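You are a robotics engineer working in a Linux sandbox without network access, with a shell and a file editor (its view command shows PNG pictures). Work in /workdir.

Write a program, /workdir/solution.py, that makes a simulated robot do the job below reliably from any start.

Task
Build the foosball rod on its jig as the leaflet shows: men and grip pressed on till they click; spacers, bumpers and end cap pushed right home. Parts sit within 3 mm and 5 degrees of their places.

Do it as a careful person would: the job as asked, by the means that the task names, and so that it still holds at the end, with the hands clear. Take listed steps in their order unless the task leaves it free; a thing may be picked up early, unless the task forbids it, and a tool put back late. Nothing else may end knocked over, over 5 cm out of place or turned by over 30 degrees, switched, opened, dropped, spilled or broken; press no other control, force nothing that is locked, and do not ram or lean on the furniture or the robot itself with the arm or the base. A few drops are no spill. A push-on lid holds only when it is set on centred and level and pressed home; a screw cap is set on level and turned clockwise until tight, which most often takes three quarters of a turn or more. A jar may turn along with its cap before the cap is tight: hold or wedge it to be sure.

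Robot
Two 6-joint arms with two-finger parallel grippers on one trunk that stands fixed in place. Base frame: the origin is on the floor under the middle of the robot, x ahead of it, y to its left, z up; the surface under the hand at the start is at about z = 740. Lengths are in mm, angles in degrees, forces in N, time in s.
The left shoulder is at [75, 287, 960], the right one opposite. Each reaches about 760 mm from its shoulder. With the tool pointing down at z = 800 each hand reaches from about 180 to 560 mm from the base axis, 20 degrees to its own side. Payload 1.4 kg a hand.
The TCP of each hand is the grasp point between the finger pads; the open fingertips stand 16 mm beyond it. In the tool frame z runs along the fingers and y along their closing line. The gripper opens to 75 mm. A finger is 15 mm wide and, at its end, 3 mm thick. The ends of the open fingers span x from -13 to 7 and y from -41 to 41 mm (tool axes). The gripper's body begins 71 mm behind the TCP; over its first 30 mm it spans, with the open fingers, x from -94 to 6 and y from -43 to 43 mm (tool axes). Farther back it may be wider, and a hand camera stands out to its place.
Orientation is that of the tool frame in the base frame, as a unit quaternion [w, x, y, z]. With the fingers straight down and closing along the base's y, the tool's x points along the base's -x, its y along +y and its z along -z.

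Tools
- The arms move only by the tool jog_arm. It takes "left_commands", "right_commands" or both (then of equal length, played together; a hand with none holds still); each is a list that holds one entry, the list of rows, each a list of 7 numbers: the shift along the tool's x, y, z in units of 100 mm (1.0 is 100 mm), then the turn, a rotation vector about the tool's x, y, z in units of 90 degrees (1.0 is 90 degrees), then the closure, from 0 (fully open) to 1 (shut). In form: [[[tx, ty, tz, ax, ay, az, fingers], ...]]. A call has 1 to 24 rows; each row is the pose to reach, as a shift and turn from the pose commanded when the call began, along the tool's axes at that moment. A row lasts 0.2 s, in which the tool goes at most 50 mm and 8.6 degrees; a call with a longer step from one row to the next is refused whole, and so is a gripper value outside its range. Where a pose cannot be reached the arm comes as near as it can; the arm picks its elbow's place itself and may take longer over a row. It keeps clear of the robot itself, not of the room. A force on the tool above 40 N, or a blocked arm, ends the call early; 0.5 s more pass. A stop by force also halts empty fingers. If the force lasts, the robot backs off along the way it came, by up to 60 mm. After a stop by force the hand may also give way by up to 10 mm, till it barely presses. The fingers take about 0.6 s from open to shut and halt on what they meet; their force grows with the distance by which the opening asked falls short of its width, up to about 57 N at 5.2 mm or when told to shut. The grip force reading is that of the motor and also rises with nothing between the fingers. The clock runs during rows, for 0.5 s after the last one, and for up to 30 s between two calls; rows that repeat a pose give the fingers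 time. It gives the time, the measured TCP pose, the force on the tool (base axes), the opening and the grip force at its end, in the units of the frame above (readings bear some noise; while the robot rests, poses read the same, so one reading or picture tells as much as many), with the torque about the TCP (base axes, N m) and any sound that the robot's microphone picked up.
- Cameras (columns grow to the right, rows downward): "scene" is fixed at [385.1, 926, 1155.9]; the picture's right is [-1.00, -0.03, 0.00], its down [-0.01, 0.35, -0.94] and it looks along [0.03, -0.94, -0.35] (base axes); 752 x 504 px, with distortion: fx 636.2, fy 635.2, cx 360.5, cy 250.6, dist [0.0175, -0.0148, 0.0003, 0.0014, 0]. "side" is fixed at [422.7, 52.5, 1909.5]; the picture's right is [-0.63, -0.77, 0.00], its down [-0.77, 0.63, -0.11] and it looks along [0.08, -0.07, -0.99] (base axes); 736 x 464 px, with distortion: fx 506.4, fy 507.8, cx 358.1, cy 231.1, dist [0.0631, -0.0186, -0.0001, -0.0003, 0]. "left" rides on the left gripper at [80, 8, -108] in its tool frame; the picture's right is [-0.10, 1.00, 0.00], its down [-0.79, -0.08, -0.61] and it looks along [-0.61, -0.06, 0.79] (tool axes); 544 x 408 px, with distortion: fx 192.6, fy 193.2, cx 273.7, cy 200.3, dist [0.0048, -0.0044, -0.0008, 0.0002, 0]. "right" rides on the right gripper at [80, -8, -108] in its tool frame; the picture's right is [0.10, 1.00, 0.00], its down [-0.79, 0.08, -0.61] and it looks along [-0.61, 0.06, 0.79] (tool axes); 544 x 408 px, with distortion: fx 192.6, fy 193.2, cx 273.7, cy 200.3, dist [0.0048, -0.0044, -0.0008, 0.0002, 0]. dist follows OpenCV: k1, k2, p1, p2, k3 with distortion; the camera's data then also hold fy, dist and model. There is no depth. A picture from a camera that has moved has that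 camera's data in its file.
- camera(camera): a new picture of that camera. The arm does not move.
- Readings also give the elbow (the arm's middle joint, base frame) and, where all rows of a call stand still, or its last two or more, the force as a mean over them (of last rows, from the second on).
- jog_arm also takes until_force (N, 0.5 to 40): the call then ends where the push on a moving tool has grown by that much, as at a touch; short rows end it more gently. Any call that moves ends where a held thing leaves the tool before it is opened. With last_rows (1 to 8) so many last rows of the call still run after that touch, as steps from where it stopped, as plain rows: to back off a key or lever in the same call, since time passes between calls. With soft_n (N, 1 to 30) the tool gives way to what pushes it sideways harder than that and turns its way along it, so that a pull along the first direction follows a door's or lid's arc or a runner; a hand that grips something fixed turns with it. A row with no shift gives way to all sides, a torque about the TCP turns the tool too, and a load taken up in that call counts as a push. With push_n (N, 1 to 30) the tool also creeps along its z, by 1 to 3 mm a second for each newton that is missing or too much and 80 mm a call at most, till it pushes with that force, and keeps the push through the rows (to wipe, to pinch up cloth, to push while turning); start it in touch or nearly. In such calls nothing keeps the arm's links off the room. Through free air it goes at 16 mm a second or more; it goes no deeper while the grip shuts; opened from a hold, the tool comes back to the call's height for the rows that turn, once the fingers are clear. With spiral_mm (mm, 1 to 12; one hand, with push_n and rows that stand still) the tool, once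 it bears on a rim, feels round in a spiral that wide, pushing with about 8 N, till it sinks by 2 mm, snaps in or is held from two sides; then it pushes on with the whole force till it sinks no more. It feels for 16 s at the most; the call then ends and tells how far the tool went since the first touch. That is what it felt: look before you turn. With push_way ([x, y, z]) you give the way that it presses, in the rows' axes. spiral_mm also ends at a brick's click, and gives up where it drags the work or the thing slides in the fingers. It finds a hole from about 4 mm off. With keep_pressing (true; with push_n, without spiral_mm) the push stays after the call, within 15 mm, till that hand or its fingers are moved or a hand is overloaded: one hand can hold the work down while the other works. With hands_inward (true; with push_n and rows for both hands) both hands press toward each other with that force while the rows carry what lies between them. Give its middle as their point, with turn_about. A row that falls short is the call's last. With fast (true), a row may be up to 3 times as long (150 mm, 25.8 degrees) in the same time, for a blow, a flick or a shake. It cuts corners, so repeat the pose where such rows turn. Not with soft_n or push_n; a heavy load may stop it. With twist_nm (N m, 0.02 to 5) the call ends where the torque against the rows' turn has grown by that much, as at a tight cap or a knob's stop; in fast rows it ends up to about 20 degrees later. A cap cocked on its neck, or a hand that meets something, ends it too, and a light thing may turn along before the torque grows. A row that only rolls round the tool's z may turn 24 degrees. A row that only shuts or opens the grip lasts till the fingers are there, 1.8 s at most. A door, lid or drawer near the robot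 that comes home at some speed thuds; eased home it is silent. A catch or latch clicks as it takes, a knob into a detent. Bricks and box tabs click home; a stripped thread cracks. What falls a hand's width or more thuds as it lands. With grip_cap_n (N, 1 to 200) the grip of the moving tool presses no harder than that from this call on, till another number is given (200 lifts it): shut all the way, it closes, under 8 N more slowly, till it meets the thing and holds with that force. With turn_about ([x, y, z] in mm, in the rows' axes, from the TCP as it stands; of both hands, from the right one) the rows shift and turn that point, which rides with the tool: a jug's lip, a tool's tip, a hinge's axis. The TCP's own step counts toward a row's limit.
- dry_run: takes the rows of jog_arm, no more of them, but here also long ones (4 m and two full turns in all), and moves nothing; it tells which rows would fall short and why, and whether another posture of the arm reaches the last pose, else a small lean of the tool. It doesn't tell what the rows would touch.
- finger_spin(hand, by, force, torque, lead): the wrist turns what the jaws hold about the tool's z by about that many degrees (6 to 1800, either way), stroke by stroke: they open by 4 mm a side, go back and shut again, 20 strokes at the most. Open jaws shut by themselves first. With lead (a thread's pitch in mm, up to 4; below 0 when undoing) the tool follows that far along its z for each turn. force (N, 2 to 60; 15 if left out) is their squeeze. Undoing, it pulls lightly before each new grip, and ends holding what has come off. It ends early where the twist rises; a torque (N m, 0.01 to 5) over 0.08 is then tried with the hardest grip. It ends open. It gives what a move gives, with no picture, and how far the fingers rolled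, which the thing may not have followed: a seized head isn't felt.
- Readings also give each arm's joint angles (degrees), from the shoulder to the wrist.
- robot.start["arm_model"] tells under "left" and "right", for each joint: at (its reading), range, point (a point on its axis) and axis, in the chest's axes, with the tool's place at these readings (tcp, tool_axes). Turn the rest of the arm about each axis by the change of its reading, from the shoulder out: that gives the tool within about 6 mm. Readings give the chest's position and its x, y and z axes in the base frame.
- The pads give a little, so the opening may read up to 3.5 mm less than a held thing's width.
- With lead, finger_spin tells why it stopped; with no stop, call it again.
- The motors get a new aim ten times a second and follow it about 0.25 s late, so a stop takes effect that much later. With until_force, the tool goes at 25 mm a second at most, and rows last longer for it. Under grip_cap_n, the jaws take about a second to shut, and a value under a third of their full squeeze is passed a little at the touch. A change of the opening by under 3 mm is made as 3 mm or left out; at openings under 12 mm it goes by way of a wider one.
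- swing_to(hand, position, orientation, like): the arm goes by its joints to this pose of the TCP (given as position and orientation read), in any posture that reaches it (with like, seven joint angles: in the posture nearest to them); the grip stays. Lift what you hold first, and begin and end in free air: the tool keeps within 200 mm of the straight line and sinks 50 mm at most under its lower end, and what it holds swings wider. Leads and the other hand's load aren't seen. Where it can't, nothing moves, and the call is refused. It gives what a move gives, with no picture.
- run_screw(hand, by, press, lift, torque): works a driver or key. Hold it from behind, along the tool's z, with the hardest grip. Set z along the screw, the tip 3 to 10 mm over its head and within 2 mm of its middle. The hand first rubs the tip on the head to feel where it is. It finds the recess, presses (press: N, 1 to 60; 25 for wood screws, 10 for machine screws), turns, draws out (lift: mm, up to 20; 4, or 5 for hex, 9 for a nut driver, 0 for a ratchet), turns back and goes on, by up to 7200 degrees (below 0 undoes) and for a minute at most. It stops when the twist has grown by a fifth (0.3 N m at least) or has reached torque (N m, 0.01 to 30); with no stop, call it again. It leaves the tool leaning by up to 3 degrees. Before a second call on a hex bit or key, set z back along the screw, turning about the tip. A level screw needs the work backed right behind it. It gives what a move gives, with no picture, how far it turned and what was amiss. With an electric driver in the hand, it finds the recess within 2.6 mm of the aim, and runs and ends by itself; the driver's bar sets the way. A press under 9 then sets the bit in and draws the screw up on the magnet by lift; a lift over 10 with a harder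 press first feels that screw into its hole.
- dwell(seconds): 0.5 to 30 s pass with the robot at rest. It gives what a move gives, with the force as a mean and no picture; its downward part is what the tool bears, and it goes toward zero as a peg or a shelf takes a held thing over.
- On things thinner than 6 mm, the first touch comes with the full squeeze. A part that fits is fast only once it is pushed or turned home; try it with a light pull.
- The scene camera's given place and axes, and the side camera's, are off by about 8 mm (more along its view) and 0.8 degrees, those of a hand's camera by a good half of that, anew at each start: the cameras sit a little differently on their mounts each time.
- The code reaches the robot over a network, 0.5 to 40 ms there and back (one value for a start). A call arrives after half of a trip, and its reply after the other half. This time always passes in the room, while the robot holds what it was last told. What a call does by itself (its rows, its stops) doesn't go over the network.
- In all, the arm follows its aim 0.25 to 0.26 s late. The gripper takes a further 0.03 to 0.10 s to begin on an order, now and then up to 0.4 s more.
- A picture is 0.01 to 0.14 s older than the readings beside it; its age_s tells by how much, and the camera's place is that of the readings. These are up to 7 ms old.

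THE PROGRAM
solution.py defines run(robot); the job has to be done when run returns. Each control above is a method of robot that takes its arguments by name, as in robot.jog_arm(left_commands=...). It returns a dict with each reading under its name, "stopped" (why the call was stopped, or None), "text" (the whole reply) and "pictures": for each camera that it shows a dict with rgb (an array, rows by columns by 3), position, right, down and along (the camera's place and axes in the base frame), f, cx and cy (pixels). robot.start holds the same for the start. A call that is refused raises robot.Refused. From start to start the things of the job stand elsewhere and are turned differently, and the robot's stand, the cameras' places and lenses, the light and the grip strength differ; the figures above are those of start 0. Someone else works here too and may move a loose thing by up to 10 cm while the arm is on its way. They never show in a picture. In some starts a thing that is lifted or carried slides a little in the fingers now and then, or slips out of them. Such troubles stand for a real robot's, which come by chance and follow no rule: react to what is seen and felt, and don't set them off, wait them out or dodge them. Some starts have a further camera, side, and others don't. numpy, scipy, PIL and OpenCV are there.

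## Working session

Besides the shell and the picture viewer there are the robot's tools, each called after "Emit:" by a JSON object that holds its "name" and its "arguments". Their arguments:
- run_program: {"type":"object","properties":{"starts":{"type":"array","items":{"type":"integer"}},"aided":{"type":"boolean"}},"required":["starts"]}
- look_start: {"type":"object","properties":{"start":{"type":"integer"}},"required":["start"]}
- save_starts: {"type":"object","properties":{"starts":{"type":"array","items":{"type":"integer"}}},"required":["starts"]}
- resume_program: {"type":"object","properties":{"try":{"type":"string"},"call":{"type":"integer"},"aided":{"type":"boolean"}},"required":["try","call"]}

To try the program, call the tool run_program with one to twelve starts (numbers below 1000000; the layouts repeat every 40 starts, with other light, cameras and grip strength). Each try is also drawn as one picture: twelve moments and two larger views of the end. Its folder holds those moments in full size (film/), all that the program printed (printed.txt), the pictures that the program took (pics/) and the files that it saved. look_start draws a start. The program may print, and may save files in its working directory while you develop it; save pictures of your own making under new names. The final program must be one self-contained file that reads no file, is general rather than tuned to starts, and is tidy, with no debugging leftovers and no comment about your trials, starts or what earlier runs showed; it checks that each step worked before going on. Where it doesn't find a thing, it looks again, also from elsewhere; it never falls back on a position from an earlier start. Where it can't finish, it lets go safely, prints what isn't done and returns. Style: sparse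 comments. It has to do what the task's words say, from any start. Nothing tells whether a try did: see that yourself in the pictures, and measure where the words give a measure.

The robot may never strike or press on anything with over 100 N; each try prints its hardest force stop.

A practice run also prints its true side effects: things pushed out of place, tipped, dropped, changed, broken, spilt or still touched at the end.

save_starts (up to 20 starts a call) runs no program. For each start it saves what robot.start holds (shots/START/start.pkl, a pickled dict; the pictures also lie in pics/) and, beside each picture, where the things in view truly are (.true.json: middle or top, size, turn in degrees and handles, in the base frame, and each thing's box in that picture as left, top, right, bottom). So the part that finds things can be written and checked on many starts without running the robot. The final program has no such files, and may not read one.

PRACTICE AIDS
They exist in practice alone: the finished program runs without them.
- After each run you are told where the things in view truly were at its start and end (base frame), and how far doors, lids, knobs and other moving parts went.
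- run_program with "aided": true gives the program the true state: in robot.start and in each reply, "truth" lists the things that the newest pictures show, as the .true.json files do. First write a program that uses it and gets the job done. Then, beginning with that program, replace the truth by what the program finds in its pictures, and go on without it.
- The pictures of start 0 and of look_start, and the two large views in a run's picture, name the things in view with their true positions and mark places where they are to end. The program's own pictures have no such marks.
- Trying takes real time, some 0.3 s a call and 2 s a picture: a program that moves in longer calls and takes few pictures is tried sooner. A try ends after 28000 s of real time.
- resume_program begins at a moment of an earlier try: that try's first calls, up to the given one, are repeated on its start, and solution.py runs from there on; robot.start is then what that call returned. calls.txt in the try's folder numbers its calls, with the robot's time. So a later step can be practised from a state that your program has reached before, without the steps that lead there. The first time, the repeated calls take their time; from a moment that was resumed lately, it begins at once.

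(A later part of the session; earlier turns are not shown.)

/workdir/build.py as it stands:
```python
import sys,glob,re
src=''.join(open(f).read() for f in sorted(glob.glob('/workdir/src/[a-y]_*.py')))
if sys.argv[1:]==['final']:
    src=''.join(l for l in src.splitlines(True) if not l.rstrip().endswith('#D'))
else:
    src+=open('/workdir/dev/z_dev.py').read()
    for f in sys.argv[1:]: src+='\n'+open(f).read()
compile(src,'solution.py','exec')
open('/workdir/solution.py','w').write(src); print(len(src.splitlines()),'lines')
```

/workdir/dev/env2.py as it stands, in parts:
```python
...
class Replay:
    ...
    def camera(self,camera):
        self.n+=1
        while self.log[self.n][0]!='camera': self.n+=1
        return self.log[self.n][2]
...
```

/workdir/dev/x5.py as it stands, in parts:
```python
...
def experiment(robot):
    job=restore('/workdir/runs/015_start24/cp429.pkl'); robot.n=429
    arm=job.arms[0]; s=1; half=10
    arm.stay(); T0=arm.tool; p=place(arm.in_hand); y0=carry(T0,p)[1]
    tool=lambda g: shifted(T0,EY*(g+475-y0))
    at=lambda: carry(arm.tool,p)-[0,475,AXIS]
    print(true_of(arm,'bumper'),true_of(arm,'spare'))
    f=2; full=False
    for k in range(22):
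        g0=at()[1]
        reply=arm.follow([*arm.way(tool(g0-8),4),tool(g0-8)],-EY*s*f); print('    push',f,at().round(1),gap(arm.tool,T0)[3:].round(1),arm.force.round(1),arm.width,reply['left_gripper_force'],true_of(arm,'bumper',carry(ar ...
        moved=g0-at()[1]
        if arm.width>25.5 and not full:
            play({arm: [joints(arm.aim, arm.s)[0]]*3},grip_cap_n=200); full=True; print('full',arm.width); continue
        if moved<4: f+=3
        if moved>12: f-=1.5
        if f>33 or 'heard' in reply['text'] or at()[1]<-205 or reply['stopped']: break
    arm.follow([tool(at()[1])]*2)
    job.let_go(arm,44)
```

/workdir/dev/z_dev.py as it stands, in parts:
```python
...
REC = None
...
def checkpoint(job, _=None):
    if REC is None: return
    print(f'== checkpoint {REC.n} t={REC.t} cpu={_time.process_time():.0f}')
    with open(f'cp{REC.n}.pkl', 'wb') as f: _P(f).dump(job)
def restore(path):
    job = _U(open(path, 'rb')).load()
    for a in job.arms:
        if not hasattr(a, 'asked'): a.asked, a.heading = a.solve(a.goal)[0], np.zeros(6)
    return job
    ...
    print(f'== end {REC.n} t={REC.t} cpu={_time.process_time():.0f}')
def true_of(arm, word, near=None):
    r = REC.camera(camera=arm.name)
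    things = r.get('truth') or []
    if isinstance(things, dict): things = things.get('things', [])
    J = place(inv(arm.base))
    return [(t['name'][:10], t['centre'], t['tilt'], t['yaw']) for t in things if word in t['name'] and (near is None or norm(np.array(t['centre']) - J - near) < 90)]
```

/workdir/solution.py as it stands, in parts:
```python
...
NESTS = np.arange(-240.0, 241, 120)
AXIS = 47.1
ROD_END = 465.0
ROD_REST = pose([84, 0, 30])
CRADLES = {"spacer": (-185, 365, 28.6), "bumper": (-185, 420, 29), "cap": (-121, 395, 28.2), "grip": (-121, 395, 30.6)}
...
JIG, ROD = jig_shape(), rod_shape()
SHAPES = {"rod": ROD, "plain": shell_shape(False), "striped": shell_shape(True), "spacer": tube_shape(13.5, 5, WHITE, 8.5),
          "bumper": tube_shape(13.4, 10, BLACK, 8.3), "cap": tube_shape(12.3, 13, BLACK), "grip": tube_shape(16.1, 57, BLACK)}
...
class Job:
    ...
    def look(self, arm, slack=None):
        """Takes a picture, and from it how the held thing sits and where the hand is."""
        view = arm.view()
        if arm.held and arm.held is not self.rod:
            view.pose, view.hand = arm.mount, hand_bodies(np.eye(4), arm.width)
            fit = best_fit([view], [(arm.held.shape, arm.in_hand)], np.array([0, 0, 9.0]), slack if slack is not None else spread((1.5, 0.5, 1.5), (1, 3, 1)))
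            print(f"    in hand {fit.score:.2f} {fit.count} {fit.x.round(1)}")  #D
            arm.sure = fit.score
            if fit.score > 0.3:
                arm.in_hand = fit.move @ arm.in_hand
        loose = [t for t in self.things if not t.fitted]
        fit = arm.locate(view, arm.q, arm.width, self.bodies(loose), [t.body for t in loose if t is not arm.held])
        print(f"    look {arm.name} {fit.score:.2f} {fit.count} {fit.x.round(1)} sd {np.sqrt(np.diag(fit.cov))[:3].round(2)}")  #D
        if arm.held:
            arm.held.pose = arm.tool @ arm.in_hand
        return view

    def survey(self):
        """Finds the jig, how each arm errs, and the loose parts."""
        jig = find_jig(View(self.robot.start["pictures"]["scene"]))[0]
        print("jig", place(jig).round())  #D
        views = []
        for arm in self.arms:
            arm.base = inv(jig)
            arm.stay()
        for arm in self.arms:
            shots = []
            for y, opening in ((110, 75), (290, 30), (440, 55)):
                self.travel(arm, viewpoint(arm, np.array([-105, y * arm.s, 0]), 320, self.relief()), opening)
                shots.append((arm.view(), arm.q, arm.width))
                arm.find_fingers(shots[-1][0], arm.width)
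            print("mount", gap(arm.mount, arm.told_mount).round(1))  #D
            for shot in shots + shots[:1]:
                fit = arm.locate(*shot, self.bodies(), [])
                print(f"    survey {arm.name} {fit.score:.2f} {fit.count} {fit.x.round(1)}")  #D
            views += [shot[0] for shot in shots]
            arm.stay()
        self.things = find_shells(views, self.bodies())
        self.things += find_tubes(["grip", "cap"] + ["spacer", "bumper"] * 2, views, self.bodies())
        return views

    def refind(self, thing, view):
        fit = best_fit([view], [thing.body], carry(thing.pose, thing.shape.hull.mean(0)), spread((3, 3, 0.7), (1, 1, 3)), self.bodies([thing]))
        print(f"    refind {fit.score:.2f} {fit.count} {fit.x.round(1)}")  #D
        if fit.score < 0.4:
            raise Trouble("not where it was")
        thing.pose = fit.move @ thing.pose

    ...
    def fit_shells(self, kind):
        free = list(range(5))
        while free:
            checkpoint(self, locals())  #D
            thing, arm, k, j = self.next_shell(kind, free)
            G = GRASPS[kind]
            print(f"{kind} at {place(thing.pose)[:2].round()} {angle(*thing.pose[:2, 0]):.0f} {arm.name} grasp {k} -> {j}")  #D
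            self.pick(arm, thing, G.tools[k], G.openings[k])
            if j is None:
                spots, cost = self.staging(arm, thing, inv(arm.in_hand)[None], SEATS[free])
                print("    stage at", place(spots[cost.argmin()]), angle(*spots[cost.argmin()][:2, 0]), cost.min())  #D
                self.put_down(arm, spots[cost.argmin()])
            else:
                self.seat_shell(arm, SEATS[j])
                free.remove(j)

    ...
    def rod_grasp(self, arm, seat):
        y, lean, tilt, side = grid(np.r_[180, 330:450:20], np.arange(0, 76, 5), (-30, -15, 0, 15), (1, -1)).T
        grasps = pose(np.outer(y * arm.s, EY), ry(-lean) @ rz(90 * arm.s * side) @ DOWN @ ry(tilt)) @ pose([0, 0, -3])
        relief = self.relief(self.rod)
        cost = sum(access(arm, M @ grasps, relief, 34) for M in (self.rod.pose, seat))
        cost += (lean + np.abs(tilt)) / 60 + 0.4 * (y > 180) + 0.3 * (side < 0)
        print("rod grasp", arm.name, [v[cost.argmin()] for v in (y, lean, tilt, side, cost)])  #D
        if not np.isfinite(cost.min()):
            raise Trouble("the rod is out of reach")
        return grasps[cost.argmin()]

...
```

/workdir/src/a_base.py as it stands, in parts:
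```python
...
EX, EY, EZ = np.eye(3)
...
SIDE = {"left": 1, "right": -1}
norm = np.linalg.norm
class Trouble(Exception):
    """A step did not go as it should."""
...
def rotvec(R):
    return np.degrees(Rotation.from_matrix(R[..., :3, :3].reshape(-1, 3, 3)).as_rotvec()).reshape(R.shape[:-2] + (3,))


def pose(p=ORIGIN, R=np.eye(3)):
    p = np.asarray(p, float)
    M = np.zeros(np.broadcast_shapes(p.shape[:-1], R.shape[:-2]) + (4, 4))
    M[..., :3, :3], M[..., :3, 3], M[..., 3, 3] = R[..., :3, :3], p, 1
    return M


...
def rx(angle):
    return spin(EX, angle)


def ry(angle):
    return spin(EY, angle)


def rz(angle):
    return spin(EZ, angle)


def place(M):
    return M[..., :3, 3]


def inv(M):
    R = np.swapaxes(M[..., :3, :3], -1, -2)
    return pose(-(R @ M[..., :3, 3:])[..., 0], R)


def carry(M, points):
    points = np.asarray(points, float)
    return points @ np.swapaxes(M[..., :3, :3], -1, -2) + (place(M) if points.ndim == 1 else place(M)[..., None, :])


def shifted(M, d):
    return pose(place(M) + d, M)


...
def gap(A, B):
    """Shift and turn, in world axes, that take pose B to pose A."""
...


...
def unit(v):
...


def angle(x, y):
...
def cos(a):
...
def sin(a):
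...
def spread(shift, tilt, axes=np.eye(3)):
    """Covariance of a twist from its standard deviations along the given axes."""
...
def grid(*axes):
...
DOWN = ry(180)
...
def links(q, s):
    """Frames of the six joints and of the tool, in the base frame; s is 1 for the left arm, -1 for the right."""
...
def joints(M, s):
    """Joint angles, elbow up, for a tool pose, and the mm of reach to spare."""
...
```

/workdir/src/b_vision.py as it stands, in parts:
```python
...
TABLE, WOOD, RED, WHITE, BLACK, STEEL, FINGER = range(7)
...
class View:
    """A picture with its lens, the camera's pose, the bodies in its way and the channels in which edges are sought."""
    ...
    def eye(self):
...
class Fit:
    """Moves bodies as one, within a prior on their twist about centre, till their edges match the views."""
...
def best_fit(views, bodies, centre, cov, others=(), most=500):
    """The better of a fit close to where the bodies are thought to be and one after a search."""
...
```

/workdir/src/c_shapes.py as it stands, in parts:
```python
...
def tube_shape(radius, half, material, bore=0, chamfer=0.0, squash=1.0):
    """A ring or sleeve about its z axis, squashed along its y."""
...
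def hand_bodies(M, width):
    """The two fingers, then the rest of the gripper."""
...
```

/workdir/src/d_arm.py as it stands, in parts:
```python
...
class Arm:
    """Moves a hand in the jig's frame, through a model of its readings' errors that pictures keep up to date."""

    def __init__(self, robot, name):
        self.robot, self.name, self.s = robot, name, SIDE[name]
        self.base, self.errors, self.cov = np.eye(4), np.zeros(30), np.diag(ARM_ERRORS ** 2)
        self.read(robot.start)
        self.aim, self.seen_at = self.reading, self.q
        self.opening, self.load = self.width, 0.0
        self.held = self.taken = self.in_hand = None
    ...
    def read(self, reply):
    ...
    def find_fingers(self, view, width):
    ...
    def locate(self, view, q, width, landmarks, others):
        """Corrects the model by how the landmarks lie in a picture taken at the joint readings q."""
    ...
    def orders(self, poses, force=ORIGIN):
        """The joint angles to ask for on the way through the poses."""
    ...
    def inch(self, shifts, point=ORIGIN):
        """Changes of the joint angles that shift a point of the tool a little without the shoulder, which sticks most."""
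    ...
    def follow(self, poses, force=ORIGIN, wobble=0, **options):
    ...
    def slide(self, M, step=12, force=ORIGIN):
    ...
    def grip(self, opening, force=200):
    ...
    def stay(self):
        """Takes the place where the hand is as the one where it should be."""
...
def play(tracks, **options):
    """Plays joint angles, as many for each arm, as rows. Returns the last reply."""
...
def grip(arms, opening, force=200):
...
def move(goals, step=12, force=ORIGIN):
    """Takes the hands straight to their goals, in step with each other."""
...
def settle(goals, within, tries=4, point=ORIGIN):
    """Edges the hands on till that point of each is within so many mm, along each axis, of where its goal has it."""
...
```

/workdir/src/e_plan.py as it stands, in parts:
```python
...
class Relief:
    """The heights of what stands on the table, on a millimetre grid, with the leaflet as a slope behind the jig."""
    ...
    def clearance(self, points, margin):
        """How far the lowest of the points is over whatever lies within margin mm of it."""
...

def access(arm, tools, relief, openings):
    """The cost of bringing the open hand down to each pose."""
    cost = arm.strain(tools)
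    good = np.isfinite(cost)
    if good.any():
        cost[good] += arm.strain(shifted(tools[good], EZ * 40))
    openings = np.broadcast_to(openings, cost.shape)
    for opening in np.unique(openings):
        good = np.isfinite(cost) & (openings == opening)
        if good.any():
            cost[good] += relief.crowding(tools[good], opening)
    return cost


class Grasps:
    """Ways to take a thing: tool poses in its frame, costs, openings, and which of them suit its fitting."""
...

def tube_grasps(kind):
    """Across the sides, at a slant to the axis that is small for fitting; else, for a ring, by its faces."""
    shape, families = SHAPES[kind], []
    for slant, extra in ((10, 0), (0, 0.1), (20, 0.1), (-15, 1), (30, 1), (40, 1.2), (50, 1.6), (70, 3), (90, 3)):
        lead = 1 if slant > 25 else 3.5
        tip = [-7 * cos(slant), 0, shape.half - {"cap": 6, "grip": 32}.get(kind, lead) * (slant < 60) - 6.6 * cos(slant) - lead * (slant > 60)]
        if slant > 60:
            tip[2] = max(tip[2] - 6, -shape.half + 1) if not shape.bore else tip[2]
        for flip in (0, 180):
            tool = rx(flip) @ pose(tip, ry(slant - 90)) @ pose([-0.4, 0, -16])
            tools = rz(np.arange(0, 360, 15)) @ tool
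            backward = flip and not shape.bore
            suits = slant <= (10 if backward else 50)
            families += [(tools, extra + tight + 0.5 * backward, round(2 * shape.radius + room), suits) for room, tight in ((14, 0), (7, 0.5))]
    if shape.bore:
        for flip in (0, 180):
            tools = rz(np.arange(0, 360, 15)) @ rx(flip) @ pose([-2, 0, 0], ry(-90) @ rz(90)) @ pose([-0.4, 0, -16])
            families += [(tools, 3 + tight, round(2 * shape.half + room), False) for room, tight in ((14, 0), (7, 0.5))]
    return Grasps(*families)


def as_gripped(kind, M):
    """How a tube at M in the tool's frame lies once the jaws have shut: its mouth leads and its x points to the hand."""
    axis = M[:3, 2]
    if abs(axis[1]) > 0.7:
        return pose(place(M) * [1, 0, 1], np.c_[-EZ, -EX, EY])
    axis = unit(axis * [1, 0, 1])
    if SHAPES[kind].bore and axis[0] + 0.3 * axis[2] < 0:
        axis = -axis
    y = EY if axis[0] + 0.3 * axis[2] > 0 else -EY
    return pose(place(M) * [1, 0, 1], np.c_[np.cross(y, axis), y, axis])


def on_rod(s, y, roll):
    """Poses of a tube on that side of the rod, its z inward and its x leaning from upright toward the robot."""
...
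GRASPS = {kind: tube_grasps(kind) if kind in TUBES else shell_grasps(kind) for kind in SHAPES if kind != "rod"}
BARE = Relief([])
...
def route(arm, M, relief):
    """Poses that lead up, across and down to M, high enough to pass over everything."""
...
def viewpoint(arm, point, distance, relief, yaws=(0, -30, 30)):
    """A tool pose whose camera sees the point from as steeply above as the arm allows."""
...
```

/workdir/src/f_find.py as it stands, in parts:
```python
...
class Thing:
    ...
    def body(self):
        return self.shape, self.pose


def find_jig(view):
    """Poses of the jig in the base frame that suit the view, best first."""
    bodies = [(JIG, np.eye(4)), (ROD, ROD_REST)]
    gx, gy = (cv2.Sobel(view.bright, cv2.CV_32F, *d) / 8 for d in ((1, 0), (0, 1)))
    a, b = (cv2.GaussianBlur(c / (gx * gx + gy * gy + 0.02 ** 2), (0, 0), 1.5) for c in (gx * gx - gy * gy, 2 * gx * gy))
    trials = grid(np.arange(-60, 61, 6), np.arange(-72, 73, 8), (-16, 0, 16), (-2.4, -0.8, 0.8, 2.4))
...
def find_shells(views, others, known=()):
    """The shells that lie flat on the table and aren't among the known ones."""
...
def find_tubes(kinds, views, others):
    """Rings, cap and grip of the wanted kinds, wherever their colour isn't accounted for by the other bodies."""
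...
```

```bash
cd /workdir; python3 - <<'E'
p='src/e_plan.py'; s=open(p).read()
a=s.index('def tube_grasps'); b=s.index('def as_gripped')
s=s[:a]+'''def tube_grasps(kind):
    """Across the sides, at a slant to the axis that is small for fitting; else, for a ring, by its faces."""
    shape, ways = SHAPES[kind], []
    for slant, lead, cost in ((10, 0.4, 0), (0, 0.4, 0.1), (20, 0.4, 0.1), (-15, 0.4, 1), (30, 0.4, 1), (40, 0.2, 1.2), (50, 0.2, 1.5),
                              (40, 0.7, 1.6), (50, 0.7, 1.9), (70, 0.2, 3), (90, 0.2, 3), (70, 0.9, 3.3), (90, 0.9, 3.3)):
        tip = pose([-7 * cos(slant), 0, shape.half * (1 - lead) - 6.6 * cos(slant)], ry(slant - 90))
        ways.append((tip, cost, 2 * shape.radius, slant <= 50))
        ways.append((rx(180) @ tip, cost + 0.5 * (not shape.bore), 2 * shape.radius, slant <= (50 if shape.bore else 10)))
    if shape.bore:
        ways += [(rx(flip) @ pose([-2, 0, 0], ry(-90) @ rz(90)), 3, 2 * shape.half, False) for flip in (0, 180)]
    return Grasps(*((rz(np.arange(0, 360, 15)) @ tip @ pose([-0.4, 0, -16]), cost + tight, round(width + room), suits)
                    for tip, cost, width, suits in ways for room, tight in ((14, 0), (7, 0.5))))


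'''+s[b:]
open(p,'w').write(s)
E
cat > src/g_job.py <<'E'


# ---------------------------------------------------------------- seeing, moving and handling

PIVOT = np.array([0, 0, 9.0])
SQUEEZE = {"spacer": 30, "bumper": 12, "cap": 12, "grip": 25}


class Cell:
    """The two arms, what is known of the things, and the skills that all steps share."""

    def __init__(self, robot):
        self.robot, self.arms = robot, [Arm(robot, name) for name in SIDE]
        self.things, self.rod = [], Thing("rod", ROD_REST)

    def loose(self, kind=None):
        return [t for t in self.things if not t.fitted and kind in (None, t.kind)]

    def bodies(self, but=()):
        held = [arm.held for arm in self.arms]
        return [(JIG, np.eye(4)), *(t.body for t in [self.rod, *self.things] if t not in but and t not in held)]

    def relief(self, *but):
        return Relief(self.bodies(but))

    # -------- seeing

    def check_hold(self, arm, view, wide):
        """Sees how the held thing sits: near where it was taken, or else within the wide prior."""
        thing, shape = arm.held, arm.held.shape
        if thing.kind in TUBES and shape.material[0] == BLACK and abs(arm.taken[1, 2]) < 0.7:
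            shape = tube_shape(*TUBES[thing.kind], squash=min(1, arm.width / 2 / shape.radius))
        narrow = spread((0.5, 0.2, 1.3), (0.3, 2, 0.3)) if thing.kind in TUBES else spread((1.2, 0.5, 1.2), (1, 3, 1))
        view.pose, view.hand = arm.mount, hand_bodies(np.eye(4), arm.width)
        fit = Fit([view], [(shape, arm.taken)], PIVOT, narrow, most=500)
        print(f"    in hand {fit.score:.2f} {fit.count} {fit.x.round(1)}")  #D
        if wide is not None:
            slid = Fit([view], [(shape, arm.taken)], PIVOT, wide, most=500)
            if slid.score > max(fit.score + 0.1, 0.35):
                print(f"    SLID {slid.score:.2f} {slid.count} {slid.x.round(1)}")  #D
                arm.in_hand = arm.taken = slid.move @ arm.taken
                return
        if fit.score > 0.3:
            arm.in_hand = fit.move @ arm.taken

    def look(self, arm, wide=None):
        """Takes a picture, and from it how the held thing sits and where the hand is."""
        view = arm.view()
        if arm.held and arm.held is not self.rod:
            self.still_held(arm)
            self.check_hold(arm, view, wide)
        loose = self.loose()
        fit = arm.locate(view, arm.q, arm.width, self.bodies(loose), [t.body for t in loose if t is not arm.held])
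        print(f"    look {arm.name} {fit.score:.2f} {fit.count} {fit.x.round(1)} sd {np.sqrt(np.diag(fit.cov))[:3].round(2)}")  #D
        if arm.held and arm.held is not self.rod:
            arm.held.pose = arm.tool @ arm.in_hand
        return view

    def still_held(self, arm):
        if arm.width < 5:
            thing, arm.held = arm.held, None
            raise Trouble(f"the {thing.kind} slipped out of the hand")

    def refind(self, thing, view, slack):
        fit = best_fit([view], [thing.body], carry(thing.pose, thing.shape.hull.mean(0)), slack, self.bodies([thing]))
        print(f"    refind {fit.score:.2f} {fit.count} {fit.x.round(1)}")  #D
        if fit.score < 0.4:
            raise Trouble(f"the {thing.kind} isn't where it was expected")
        thing.pose = fit.move @ thing.pose

    def survey(self):
        """Finds the jig, how each arm errs, and the loose parts."""
        jig = find_jig(View(self.robot.start["pictures"]["scene"]))[0]
        print("jig", place(jig).round())  #D
        views = []
        for arm in self.arms:
            arm.base = inv(jig)
            arm.stay()
        for arm in self.arms:
            shots = []
            for y, opening in ((110, 75), (290, 30), (440, 55)):
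                self.travel(arm, viewpoint(arm, np.array([-105, y * arm.s, 0]), 320, self.relief()), opening)
                shots.append((arm.view(), arm.q, arm.width))
                arm.find_fingers(shots[-1][0], arm.width)
            print("mount", gap(arm.mount, arm.told_mount).round(1))  #D
            for shot in shots + shots[:1]:
                fit = arm.locate(*shot, self.bodies(), [])
                print(f"    survey {arm.name} {fit.score:.2f} {fit.count} {fit.x.round(1)}")  #D
            views += [shot[0] for shot in shots]
            arm.stay()
        self.list_parts(views)
        return views

    def missing(self):
        kinds = ["plain", "striped"] * 5 + ["spacer", "bumper"] * 2 + ["cap", "grip"]
        for thing in self.things:
            if thing.kind in kinds:
                kinds.remove(thing.kind)
        return kinds

    def list_parts(self, views):
        if {"plain", "striped"} & set(self.missing()):
            self.things += find_shells(views, self.bodies(), [t for t in self.things if t.kind not in TUBES])
        self.things += find_tubes(self.missing(), views, self.bodies())
        print("missing", self.missing())  #D

    def take_stock(self):
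        """Looks for all loose parts anew, and from more places while some are missing."""
        self.things, views = [t for t in self.things if t.fitted], []
        for x, distance, ys in ((-105, 320, (110, 290, 440)), (20, 260, (80, 260, 430)), (-150, 220, (70, 230, 390, 520))):
            for arm in self.arms:
                for y in ys:
                    M = viewpoint(arm, np.array([x, y * arm.s, 0]), distance, self.relief())
                    if M is not None:
                        self.travel(arm, M, 75)
                        views.append(self.look(arm))
            self.list_parts(views)
            if not self.missing():
                return

    # -------- moving

    def park(self, arm):
        home = arm.base @ pose([270, 390 * arm.s, 960], DOWN)
        if norm(place(home) - place(arm.goal)) > 30:
            arm.trim = np.zeros(6)
            arm.follow(route(arm, home, self.relief()))

    def travel(self, arm, M, opening=None):
        for other in self.arms:
            if other is not arm and arm.s * (M[1, 3] - other.goal[1, 3]) < 330:
                self.park(other)
        path = route(arm, M, self.relief())
        if opening is not None:
            arm.opening = opening
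        arm.trim = np.zeros(6)
        if arm.follow(path)["stopped"]:
            raise Trouble("the hand was stopped on its way")
        print("    travel", gap(arm.tool, M).round(1))  #D
        # A miss in free air tells how far the robot's commanded pose has strayed from the one kept here.
        share = 1 if norm(gap(arm.tool, M) * [1, 1, 1, 3, 3, 3]) > 9 else 0.3
        arm.aim = links(joints(arm.aim, arm.s)[0] + (arm.q - arm.asked) * share, arm.s)[-1]

    def take(self, arm, thing, grasp, opening):
        """Comes down on the thing, watching it, and shuts the jaws."""
        slack = spread((3, 3, 1.5), 6) if thing.kind in TUBES else spread((3, 3, 0.7), (1, 1, 3))
        tool = thing.pose @ grasp
        up = upward(tool)
        self.travel(arm, shifted(tool @ pose([0, 0, -25]), up * 35), opening)
        self.refind(thing, self.look(arm), slack)
        arm.slide(shifted(thing.pose @ grasp, up * 18), 20)
        self.refind(thing, self.look(arm), slack / 2)
        tool = thing.pose @ grasp
        settle({arm: shifted(tool, up * 18)}, (1.2, 1.2, 4), 2)
        arm.slide(tool, 6)
        settle({arm: tool}, (1.5, 2, 1.5), 2)
        reply = arm.grip(0, SQUEEZE.get(thing.kind, 200))
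        print("    gripped", arm.width, reply[arm.name + "_gripper_force"], gap(arm.tool, tool).round(1))  #D
        if arm.width < 6:
            raise Trouble(f"the jaws missed the {thing.kind}")
        M = inv(arm.tool) @ thing.pose
        arm.held, arm.trim = thing, np.zeros(6)
        arm.in_hand = arm.taken = as_gripped(thing.kind, M) if thing.kind in TUBES else M

    def pick(self, arm, thing, grasp, opening):
        self.take(arm, thing, grasp, opening)
        arm.slide(shifted(arm.goal, EZ * 30))
        skew = 0 if thing.kind in TUBES else angle(*np.abs(grasp[1::-1, 1]))
        self.look(arm, spread((2, 1 + skew / 20, 2), (2, 6, 2 + skew * 0.6)))

    def let_go(self, arm):
        thing = arm.held
        thing.pose = arm.tool @ arm.in_hand
        arm.stay()
        arm.follow([arm.goal])
        wide = 2 * thing.shape.radius if thing.kind in TUBES and abs(arm.in_hand[1, 2]) < 0.7 else arm.width
        arm.grip(wide + 9)
        arm.held, up = None, upward(arm.goal)
        arm.follow([*arm.way(shifted(arm.goal, up * 22), 7)[:-1], *[shifted(arm.goal @ pose([0, 0, -15]), up * 35)] * 2])
        return thing

    def put_down(self, arm, spot):
        self.travel(arm, shifted(spot @ inv(arm.in_hand), EZ * 20))
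        self.look(arm, SLIP)
        if arm.held.kind in TUBES:
            settle({arm: shifted(spot @ inv(arm.in_hand), EZ * 12)}, (1.5, 1.5, 4), 2)
        arm.slide(shifted(spot @ inv(arm.in_hand), -EZ * 4), 6)
        thing = self.let_go(arm)
        self.refind(thing, self.look(arm), spread((3, 3, 1.5), (3, 3, 4)))
E
cat > src/h_steps.py <<'E'


# ---------------------------------------------------------------- the steps

SEATS = pose(np.c_[0 * NESTS, NESTS, 0 * NESTS + AXIS])
ROD_SEAT = pose([0, 0, AXIS])
ROLLS = np.arange(-10, 66, 5.0)
FLEX = 0.3  # mm a newton by which the readings run ahead of a tool that pushes


class Job(Cell):

    # -------- laying a thing where it can be taken better

    def shell_spots(self, thing):
        """Free places on the table, and the cost of fitting the shell from each."""
        G = GRASPS[thing.kind]
        relief = Relief([*self.bodies([thing]), (ROD, ROD_SEAT)])
        x, y, yaw = grid((-150, -135, -120, -80), np.arange(-440, 441, 20), (0, -20, 20, -45, 45, -75, 75)).T
        spots = pose(np.c_[x, y, 0 * x + 14 * (thing.kind == "plain")], rz(yaw))
        feet = carry(spots, np.r_[thing.shape.hull[::3], thing.shape.middles])
        free = (relief.clearance(feet * [1, 1, 0], 8) > -0.5) & (feet[..., 0].min(1) > -222)
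        spots, yaw, tools = spots[free], yaw[free], G.tools[G.final & (G.openings > 40)]
        seats = SEATS[self.free_seats(thing.kind)]
        onward = np.min([(access(a, spots[:, None] @ tools, relief, 44) + access(a, seats[:, None] @ tools, BARE, 38).min(0)).min(1)
                         for a in self.arms], 0)
        cost = np.minimum(onward, 6) + np.abs(yaw) / 200 + norm(place(spots) - place(thing.pose), axis=1) / 2000
        best = np.argsort(cost)[:200]
        return spots[best], cost[best]

    def tube_spots(self, thing, in_hand, s):
        """Ways to stand the tube in a free cradle, or to lay it on the table, on that side."""
        relief, shape = self.relief(thing), thing.shape
        yaw, lean = grid((-90, 0, 90), np.arange(-40, 53, 15 if abs(in_hand[1, 2]) > 0.7 else 2)).T
        R = rz(yaw) @ ry(-lean) @ DOWN @ pose(R=in_hand)
        flat, level = np.abs(R[:, 2, 2]) > cos(2), np.abs(R[:, 2, 2]) < sin(2)
        options = []
        for x, y in grid((-165, -135), np.arange(-60, 320, 40) * s):
            if relief.clearance(np.array([[x, y, 0]]), int(shape.half) + 30) > -0.5:
                options += [(shifted(M, [x, y, shape.half if down else shape.radius]), 1.5 - down / 2 - y * s / 1000)
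                            for M, down in zip(R[flat | level], flat[flat | level])]
        for x, y, z in [CRADLES[kind] for kind in (("spacer", "bumper") if shape.bore else (thing.kind,))]:
            if relief.clearance(np.array([[x, y * s, 18]]), 18) > -0.5:
                options += [(shifted(M, [x, y * s, z]), 0) for M in R[level & (np.abs(R[:, 1, 2]) > 0.9)]]
        return np.array([M for M, _ in options]).reshape(-1, 4, 4), np.array([cost for _, cost in options])

    def best_spot(self, arm, thing, in_hand, s, spots=None):
        """Where to put the thing, held like that, and the cost."""
        spots, cost = self.tube_spots(thing, in_hand, s) if thing.kind in TUBES else spots or self.shell_spots(thing)
        if not len(spots):
            return None, np.inf
        cost = cost + access(arm, spots @ inv(in_hand), self.relief(thing), 40)
        return spots[cost.argmin()], cost.min()

    def restage(self, thing, s=1):
        G, options = GRASPS[thing.kind], []
        spots = None if thing.kind in TUBES else self.shell_spots(thing)
        for arm in self.arms:
            picks = access(arm, thing.pose @ G.tools, self.relief(thing), G.openings) + G.costs
            for k in np.argsort(picks)[:min(14, np.isfinite(picks).sum())]:
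                in_hand = as_gripped(thing.kind, inv(G.tools[k])) if thing.kind in TUBES else inv(G.tools[k])
                options.append((picks[k] + self.best_spot(arm, thing, in_hand, s, spots)[1], arm, k))
        cost, arm, k = min(options, key=lambda o: o[0], default=(np.inf, None, None))
        if not np.isfinite(cost):
            raise Trouble(f"the {thing.kind} lies where it can't be taken")
        print(f"restage {thing.kind} at {place(thing.pose).round()} {arm.name} grasp {k} cost {cost:.1f}")  #D
        self.pick(arm, thing, G.tools[k], G.openings[k])
        self.set_aside(arm, s)

    def set_aside(self, arm, s):
        spot, cost = self.best_spot(arm, arm.held, arm.in_hand, s)
        if not np.isfinite(cost):
            raise Trouble(f"there is no place to put the {arm.held.kind}")
        print("    stage at", place(spot), rotvec(spot).round(), cost)  #D
        self.put_down(arm, spot)

    # -------- shells

    def free_seats(self, kind):
        taken = [t.pose[1, 3] for t in self.things if t.kind == kind and t.fitted]
        return [j for j, y in enumerate(NESTS) if all(abs(y - other) > 50 for other in taken)]

    def fit_shell(self, kind):
        """Fits the shell that costs least, or else lays one where it can be taken for fitting."""
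        G, free, shells = GRASPS[kind], self.free_seats(kind), self.loose(kind)
        if not shells:
            raise Trouble(f"a {kind} shell wasn't found")
        picks = {(t, arm): access(arm, t.pose @ G.tools, self.relief(t), G.openings) + G.costs for t in shells for arm in self.arms}
        fits = {arm: np.where(G.final, access(arm, SEATS[free][:, None] @ G.tools, BARE, 38), np.inf) for arm in self.arms}
        table = np.array([np.min([(picks[t, arm] + fits[arm]).min(1) for arm in self.arms], 0) for t in shells])
        rows, columns = linear_sum_assignment(np.minimum(table, 4))
        i, j = min(zip(rows, columns), key=lambda pair: table[pair])
        if table[i, j] >= 4:
            return self.restage(min(shells, key=lambda t: min(picks[t, arm].min() for arm in self.arms)))
        thing = shells[i]
        arm = min(self.arms, key=lambda a: (picks[thing, a] + fits[a][j]).min())
        k = (picks[thing, arm] + fits[arm][j]).argmin()
        print(f"{kind} at {place(thing.pose)[:2].round()} {angle(*thing.pose[:2, 0]):.0f} {arm.name} grasp {k} -> {free[j]}")  #D
        self.pick(arm, thing, G.tools[k], G.openings[k])
        self.seat_shell(arm, SEATS[free[j]])

    def seat_shell(self, arm, seat):
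        thing, plain = arm.held, arm.held.kind == "plain"
        self.travel(arm, shifted(seat @ inv(arm.in_hand), EZ * 22))
        self.look(arm, SLIP)
        over = shifted(seat, EZ * (7 if plain else 9))
        for attempt in range(3):
            arm.slide(over @ inv(arm.in_hand), 6)
            for _ in range(3):
                settle({arm: over @ inv(arm.in_hand)}, (0.6, 0.6, 2.5), 4)
                self.look(arm)
                print("    over", gap(thing.pose, over).round(1))  #D
                if norm(gap(thing.pose, over)[:2]) < 0.8:
                    break
            tool = seat @ inv(arm.in_hand)
            way = arm.way(tool, 2.5)
            t = np.arange(14)
            wobble = np.c_[cos(t * 60), sin(t * 60), 0 * t] * (np.minimum(t, 13 - t).clip(0, 3) * (0.5 + 0.3 * attempt))[:, None]
            arm.follow(way + [tool] * 14, np.outer(np.r_[np.zeros(len(way)), np.full(14, 2.0)], -EZ),
                       np.r_[np.zeros((len(way), 6)), arm.inch(wobble)])
            self.look(arm)
            miss = gap(thing.pose, seat)
            print("    down", miss.round(1), arm.force.round(1))  #D
            if abs(miss[2]) < 1.5 and norm(miss[3:5]) < 4 if plain else self.snap(arm, tool):
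                break
        else:
            if not plain:
                raise Trouble("a striped shell doesn't click")
        self.let_go(arm)
        self.refind(thing, self.look(arm), spread(1.5, 2))
        miss = gap(thing.pose, seat)
        print("    left at", miss.round(1))  #D
        thing.fitted = not plain or (norm(miss[:2]) < 2.2 and abs(miss[2]) < 1.6 and norm(miss[3:]) < 3.5)
        if thing.fitted:
            thing.pose = shifted(seat, miss[:3].clip(-1, 1) * [1, 1, 0])

    def snap(self, arm, tool):
        """Presses harder and harder till the halves click."""
        for force in (12, 17, 22, 27, 32):
            reply = arm.follow([tool] * 2, -EZ * force)
            print("    press", force, arm.force.round(1))  #D
            if clicked(reply) or reply["stopped"]:
                break
        arm.follow([tool] * 2)
        return clicked(reply)

    # -------- the rod

    def rod_grasp(self, arm):
        y, lean, tilt, side = grid(np.r_[180, 330:450:20], np.arange(0, 76, 5), (-30, -15, 0, 15), (1, -1)).T
        grasps = pose(np.outer(y * arm.s, EY), ry(-lean) @ rz(90 * arm.s * side) @ DOWN @ ry(tilt)) @ pose([0, 0, -3])
        relief = self.relief(self.rod)
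        cost = sum(access(arm, M @ grasps, relief, 34) for M in (self.rod.pose, ROD_SEAT))
        cost += (lean + np.abs(tilt)) / 60 + 0.4 * (y > 180) + 0.3 * (side < 0)
        print("rod grasp", arm.name, [v[cost.argmin()] for v in (y, lean, tilt, side, cost)])  #D
        if not np.isfinite(cost.min()):
            raise Trouble("the rod is out of reach")
        return grasps[cost.argmin()]

    def look_at_rod(self):
        views = [self.look(arm) for arm in self.arms]
        if self.arms[0].held:
            poses = [arm.tool @ arm.in_hand for arm in self.arms]
            ys = [inv(arm.in_hand)[1, 3] for arm in self.arms]
            a, b = (carry(M, EY * y) for M, y in zip(poses, ys))
            y, x = unit(a - b), unit(np.cross(a - b, poses[0][:3, 2] + poses[1][:3, 2]))
            self.rod.pose = pose((a + b - y * sum(ys)) / 2, np.c_[x, y, np.cross(x, y)])
        fit = Fit(views, [self.rod.body], place(self.rod.pose), spread((1, 1.5, 1), (0.2, 0.7, 0.2)), self.bodies([self.rod]))
        self.rod.pose = fit.move @ self.rod.pose
        print(f"    rod {fit.score:.2f} {fit.count} {fit.x.round(1)} at {gap(self.rod.pose, ROD_SEAT).round(1)}")  #D
        for arm in self.arms:
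            arm.in_hand = inv(arm.tool) @ self.rod.pose
        return gap(self.rod.pose, ROD_SEAT)

    def holding(self, M):
        """The poses of both hands that put the rod at M."""
        return {arm: M @ inv(arm.in_hand) for arm in self.arms}

    def bear(self, load):
        for arm in self.arms:
            arm.load = load

    def fit_rod(self):
        for thing in self.loose():
            x, y, _ = carry(thing.pose, thing.shape.hull).T
            if x.min() < 22 and x.max() > -22 and np.abs(y).min() < ROD_END + 70:
                return self.restage(thing, np.sign(y.mean()))
        grasps = {arm: self.rod_grasp(arm) for arm in self.arms}
        for arm, grasp in grasps.items():
            self.travel(arm, shifted(self.rod.pose @ grasp @ pose([0, 0, -25]), EZ * 25), 34)
        self.look_at_rod()
        move({arm: self.rod.pose @ grasp @ pose([0, 0, -22]) for arm, grasp in grasps.items()})
        self.look_at_rod()
        goals = {arm: self.rod.pose @ grasp for arm, grasp in grasps.items()}
        move(goals, 6)
        settle(goals, 1.2, 3)
        grip(self.arms, 0)
        print("    gripped", [(a.width, a.force) for a in self.arms])  #D
        if not all(11 < arm.width < 20 for arm in self.arms):
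            raise Trouble("the jaws missed the rod")
        for arm in self.arms:
            arm.held, arm.in_hand = self.rod, inv(arm.tool) @ self.rod.pose
        self.bear(2.5)
        height = max(self.rod.pose[2, 3] + 20, 80)
        move(self.holding(shifted(self.rod.pose, EZ * (height - self.rod.pose[2, 3]))), 10)
        move(self.holding(pose([0, 0, height])), 12)
        self.look_at_rod()
        for attempt in range(3):
            self.bear(2.5)
            over = shifted(ROD_SEAT, EZ * 10)
            move(self.holding(over), 6)
            for _ in range(4):
                settle(self.holding(over), (0.7, 0.7, 2), 3)
                miss = self.look_at_rod()
                if norm(miss[:2]) < 0.8 and abs(miss[4]) < 3 and abs(miss[5]) < 0.2:
                    break
            move(self.holding(ROD_SEAT), 2.5)
            self.bear(0)
            t = np.arange(16)
            wobble = np.c_[0.5 * cos(t * 90), sin(t * 45), 0 * t] * (np.minimum(t, 15 - t).clip(0, 2) * (1 + 0.7 * attempt))[:, None]
            play({arm: arm.orders([M] * 16, -2 * EZ) + arm.inch(wobble) for arm, M in self.holding(ROD_SEAT).items()})
            if rod_is_in(self.look_at_rod()):
                break
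        self.release_rod()
        self.rod.fitted = rod_is_in(self.look_at_rod())
        if self.rod.fitted:
            self.rod.pose = ROD_SEAT

    def release_rod(self):
        for arm in self.arms:
            arm.stay()
            arm.held, arm.load = None, 0
        move({arm: arm.goal for arm in self.arms})
        grip(self.arms, 34)
        move({arm: arm.goal @ pose([0, 0, -35]) for arm in self.arms}, 8)

    # -------- rings, cap and grip

    def threading(self, arm, kind, in_hand):
        """The best roll of the hand about the rod for putting on a tube that is held like that, and the cost."""
        start = ROD_END + SHAPES[kind].half
        ys = np.array([start + 25, HOMES[kind] if goes_home(kind, in_hand) else start - 50])
        cost = access(arm, on_rod(arm.s, ys[:, None], ROLLS) @ inv(in_hand), BARE, 36).sum(0) + np.abs(ROLLS) / 60
        return ROLLS[cost.argmin()], cost.min()

    def fit_tube(self, kind, arm):
        """Puts a tube on that arm's end of the rod, or else lays it where it can be taken for that."""
        G, s = GRASPS[kind], arm.s
        thing = min(self.loose(kind), key=lambda t: norm(place(t.pose) - [-100, 400 * s, 0]) - 300 * t.threaded(s), default=None)
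        if thing is None:
            raise Trouble(f"a {kind} wasn't found")
        if thing.threaded(s):
            tool = G.tools[0]
            roll = self.threading(arm, kind, inv(tool))[0]
            thing.pose = on_rod(s, abs(thing.pose[1, 3]), roll)
            self.take(arm, thing, tool, G.openings[0])
        else:
            picks = np.where(G.final, access(arm, thing.pose @ G.tools, self.relief(thing), G.openings) + G.costs, np.inf)
            cost, k = min(((picks[k] + self.threading(arm, kind, as_gripped(kind, inv(G.tools[k])))[1], k)
                           for k in np.argsort(picks)[:12]))
            if cost > 6:
                return self.restage(thing, s)
            print(f"{kind} at {place(thing.pose).round()} {thing.pose[:3, 2].round(2)} {arm.name} grasp {k} cost {cost:.1f}")  #D
            self.pick(arm, thing, G.tools[k], G.openings[k])
            roll = self.thread(arm)
        home = goes_home(kind, arm.in_hand)
        done = self.drive(arm, roll, HOMES[kind] if home else ROD_END - 40, home)
        y = s * carry(arm.tool, place(arm.in_hand))[1]
        self.let_go(arm)
        thing.pose = on_rod(s, y, roll)
        self.refind(thing, self.look(arm), spread((0.5, 4, 0.5), 1))
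        print("    left at", place(thing.pose).round(1), done)  #D
        thing.fitted = done and abs(s * thing.pose[1, 3] - HOMES[kind]) < 3.5
        if thing.fitted:
            thing.pose = on_rod(s, s * thing.pose[1, 3], 0)

    def thread(self, arm):
        """Feels the held tube onto the rod's end. Returns the hand's roll."""
        thing, s = arm.held, arm.s
        start = ROD_END + thing.shape.half
        roll, cost = self.threading(arm, thing.kind, arm.in_hand)
        if not np.isfinite(cost):
            raise Trouble(f"the {thing.kind} sits badly in the hand")
        self.travel(arm, on_rod(s, start + 22, roll) @ inv(arm.in_hand))
        print("    TRUE", true_of(arm, thing.kind, place(thing.pose)))  #D
        for attempt, rise in enumerate((0, -2.5, 2.5, 0)):
            self.look(arm, SLIP)
            before = on_rod(s, start + 5, roll) @ pose([rise, 0, 0])
            for _ in range(3):
                mouth = carry(arm.in_hand, EZ * thing.shape.half)
                settle({arm: before @ inv(arm.in_hand)}, (0.7, 1.5, 0.7), 3, mouth)
                self.look(arm)
                miss = carry(thing.pose, EZ * thing.shape.half) - carry(before, EZ * thing.shape.half)
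                print("    before", miss.round(1), thing.pose[:3, 2].round(2))  #D
                if norm(miss[::2]) < 0.9:
                    break
            print("    TRUE", true_of(arm, thing.kind, place(thing.pose)))  #D
            tool = before @ inv(arm.in_hand)

            def depth():
                return ROD_END - s * carry(arm.tool, mouth)[1] - FLEX * max(s * arm.force[1], 0)

            t = np.arange(24)
            radius = np.clip((t - 5) / 12, 0, 1) * np.clip((23 - t) / 2, 0, 1)
            wobble = np.c_[3.2 * sin(t * 60) * radius, 2.2 * cos(t * 48) * radius, np.minimum(2.5 * t + 2.5, 15)] @ before[:3, :3].T
            arm.follow([tool] * 24, wobble=arm.inch(wobble, mouth))
            print("    search", round(depth(), 1), (carry(arm.tool, mouth) - [0, 0, AXIS])[::2].round(1), arm.force, true_of(arm, thing.kind, place(thing.pose)))  #D
            for force in (3, 5, 7, 9, 11, 13) if thing.kind != "spacer" else ():
                if depth() > 6:
                    break
                arm.follow([tool] * 3, -s * EY * force, arm.inch(wobble[-1], mouth))
                print("    enter", force, round(depth(), 1), arm.force, arm.width, true_of(arm, thing.kind, place(thing.pose)))  #D
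            if depth() > 6:
                arm.stay()
                return roll
            arm.slide(shifted(tool, s * EY * 8), 5)
        raise Trouble(f"the {thing.kind} doesn't go on the rod")

    def drive(self, arm, roll, end, firmly):
        """Pushes the held tube along the rod to the end, and firmly against it. Tells whether that went as it should."""
        kind, s, centre = arm.held.kind, arm.s, place(arm.in_hand)
        arm.grip(0)
        # The rod guides the tube, so the hand keeps its own line.
        line, push, stroke = shifted(arm.tool, -EY * carry(arm.tool, centre)[1]), 0.0, 12
        sliding, most = 0.0, 6 if kind == "spacer" else 25

        def left():
            return s * carry(arm.tool, centre)[1] - end + FLEX * max(s * arm.force[1], 0)

        for _ in range(45):
            before = left()
            if before < 5 and not firmly:
                break
            stroke = min(stroke, max(before, 5))
            goal = shifted(line, EY * (carry(arm.tool, centre)[1] - s * stroke))
            reply = arm.follow([*arm.way(goal, 8), goal], -s * EY * push)
            print("    drive", round(push, 1), round(stroke), round(left(), 1), gap(arm.tool, goal)[[0, 2, 3, 4, 5]].round(1), arm.force, arm.width, true_of(arm, kind, carry(arm.tool, centre)))  #D
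            self.still_held(arm)
            if clicked(reply) or reply["stopped"]:
                break
            if before - left() > stroke / 2 and before > 6:
                sliding = push = max(s * arm.force[1] - 1, 0)
                stroke = min(2 * stroke, 45)
            elif push >= (min(sliding + 10, most) if left() < 5 and kind == "bumper" else most):
                break
            else:
                push, stroke = min(push + 3, most), 8
        goal = shifted(line, EY * (carry(arm.tool, centre)[1] + s * FLEX * push))
        arm.follow([goal] * 2)
        return firmly and (kind != "grip" or clicked(reply))

    # -------- the whole

    def steps(self):
        """The leaflet's steps, each as its name, a test of whether it is done, and a piece of work toward that."""
        def shells(kind):
            return f"the {kind} shells", lambda: not self.free_seats(kind), lambda: self.fit_shell(kind)

        def tube(kind, arm):
            return (f"the {arm.name} {kind}", lambda: any(t.kind == kind and t.fitted and t.threaded(arm.s) for t in self.things),
                    lambda: self.fit_tube(kind, arm))

        left, right = self.arms
        return [shells("plain"), ("the rod", lambda: self.rod.fitted, self.fit_rod), shells("striped"), tube("spacer", left),
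                tube("spacer", right), tube("bumper", left), tube("bumper", right), tube("cap", left), tube("grip", right)]

    def back_off(self):
        """After a trouble: puts down what is held and lifts the hands."""
        if self.arms[0].held is self.rod:
            self.release_rod()
        for arm in self.arms:
            arm.stay()
            if arm.held and arm.width < 5:
                arm.held = None
            if arm.held:
                self.set_aside(arm, arm.s)
            else:
                arm.grip(max(arm.opening, 40))
                arm.slide(shifted(arm.goal, upward(arm.goal) * 40))

    def build(self):
        troubles = 0
        for name, done, work in self.steps():
            for _ in range(24):
                if done():
                    break
                checkpoint(self)  #D
                try:
                    work()
                except Trouble as trouble:
                    print(f"Trouble with {name}: {trouble}.")
                    troubles += 1
                    if troubles > 3:
                        raise
                    self.back_off()
                    self.take_stock()
            else:
                raise Trouble(f"{name} took too many tries")


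def clicked(reply):
    return any(line.startswith("heard") and ("snap" in line or "click" in line) for line in reply["text"].splitlines())


def rod_is_in(miss):
    return norm(miss[:2]) < 2.5 and abs(miss[2]) + 4.2 * abs(miss[3]) < 2 and abs(miss[5]) < 0.5


def goes_home(kind, in_hand):
    """Whether the hand, holding the tube like that, stays clear of the rod and the men all the way."""
    return not SHAPES[kind].bore or -6 < angle(*in_hand[::2, 2]) < 26


def run(robot):
    job = Job(robot)
    try:
        job.survey()
        if job.missing():
            job.take_stock()
        job.build()
    except Trouble as trouble:
        print(f"Stopped: {trouble}. Not done:", ", ".join(name for name, done, _ in job.steps() if not done()))
    checkpoint(job)  #D
    for arm in job.arms:
        job.park(arm)
E
python3 - <<'E'
p='/workdir/src/f_find.py'; s=open(p).read()
s=s.replace('''        return self.shape, self.pose

''','''        return self.shape, self.pose

    def threaded(self, s):
        """Whether a tube is on that side of the fitted rod."""
        x, y, z = place(self.pose)
        return np.hypot(x, z - AXIS) < 5 and 250 < s * y < ROD_END + self.shape.half

''',1)
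open(p,'w').write(s)
p='/workdir/src/e_plan.py'; s=open(p).read()
s=s.replace('''def access(''','''def upward(tool):
    """The steepest way that keeps the jaws on either side of what is between them."""
    return unit(EZ - tool[:3, 1] * tool[2, 1])


def access(''',1)
open(p,'w').write(s)
p='/workdir/src/g_job.py'; s=open(p).read()
s=s.replace('''SQUEEZE =''','''SLIP = spread((3, 0.5, 4), (1, 10, 1))
SQUEEZE =''',1)
open(p,'w').write(s)
p='/workdir/dev/z_dev.py'; s=open(p).read()
a=s.index('def true_of')
s=s[:a]+'''def true_of(arm, word, near=None):
    if 'truth' not in REC.start and not AIDED: return ''
    r = REC.camera(camera=arm.name)
    things = r.get('truth') or []
    if isinstance(things, dict): things = things.get('things', [])
    J = JIG_AT if JIG_AT is not None else place(inv(arm.base))
    return [(np.array(t['centre']) - J, t['tilt']) for t in things if word in t['name'] and (near is None or norm(np.array(t['centre']) - J - near) < 90)]
AIDED, JIG_AT = False, None
'''
open(p,'w').write(s)
E
cat > dev/x6.py <<'E'
AIDED, JIG_AT = True, np.array([545,20,740])
def experiment(robot):
    old=restore('/workdir/runs/010_start24/cp370.pkl'); robot.n=370
    job=old
    for t in job.things+[job.rod]:
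        t.shape=SHAPES[t.kind]
    job.rod.fitted=True; job.rod.pose=ROD_SEAT
    for a in job.arms: a.taken=None; a.stay()
    st=job.steps()[3:]; job.steps=lambda: st
    globals()['checkpoint_']=checkpoint
    def cp(j,_=None):
        del j.steps; checkpoint_(j); j.steps=lambda: st
    globals()['checkpoint']=cp
    job.build()
E
python3 build.py dev/x6.py
```

```text
1776 lines
```

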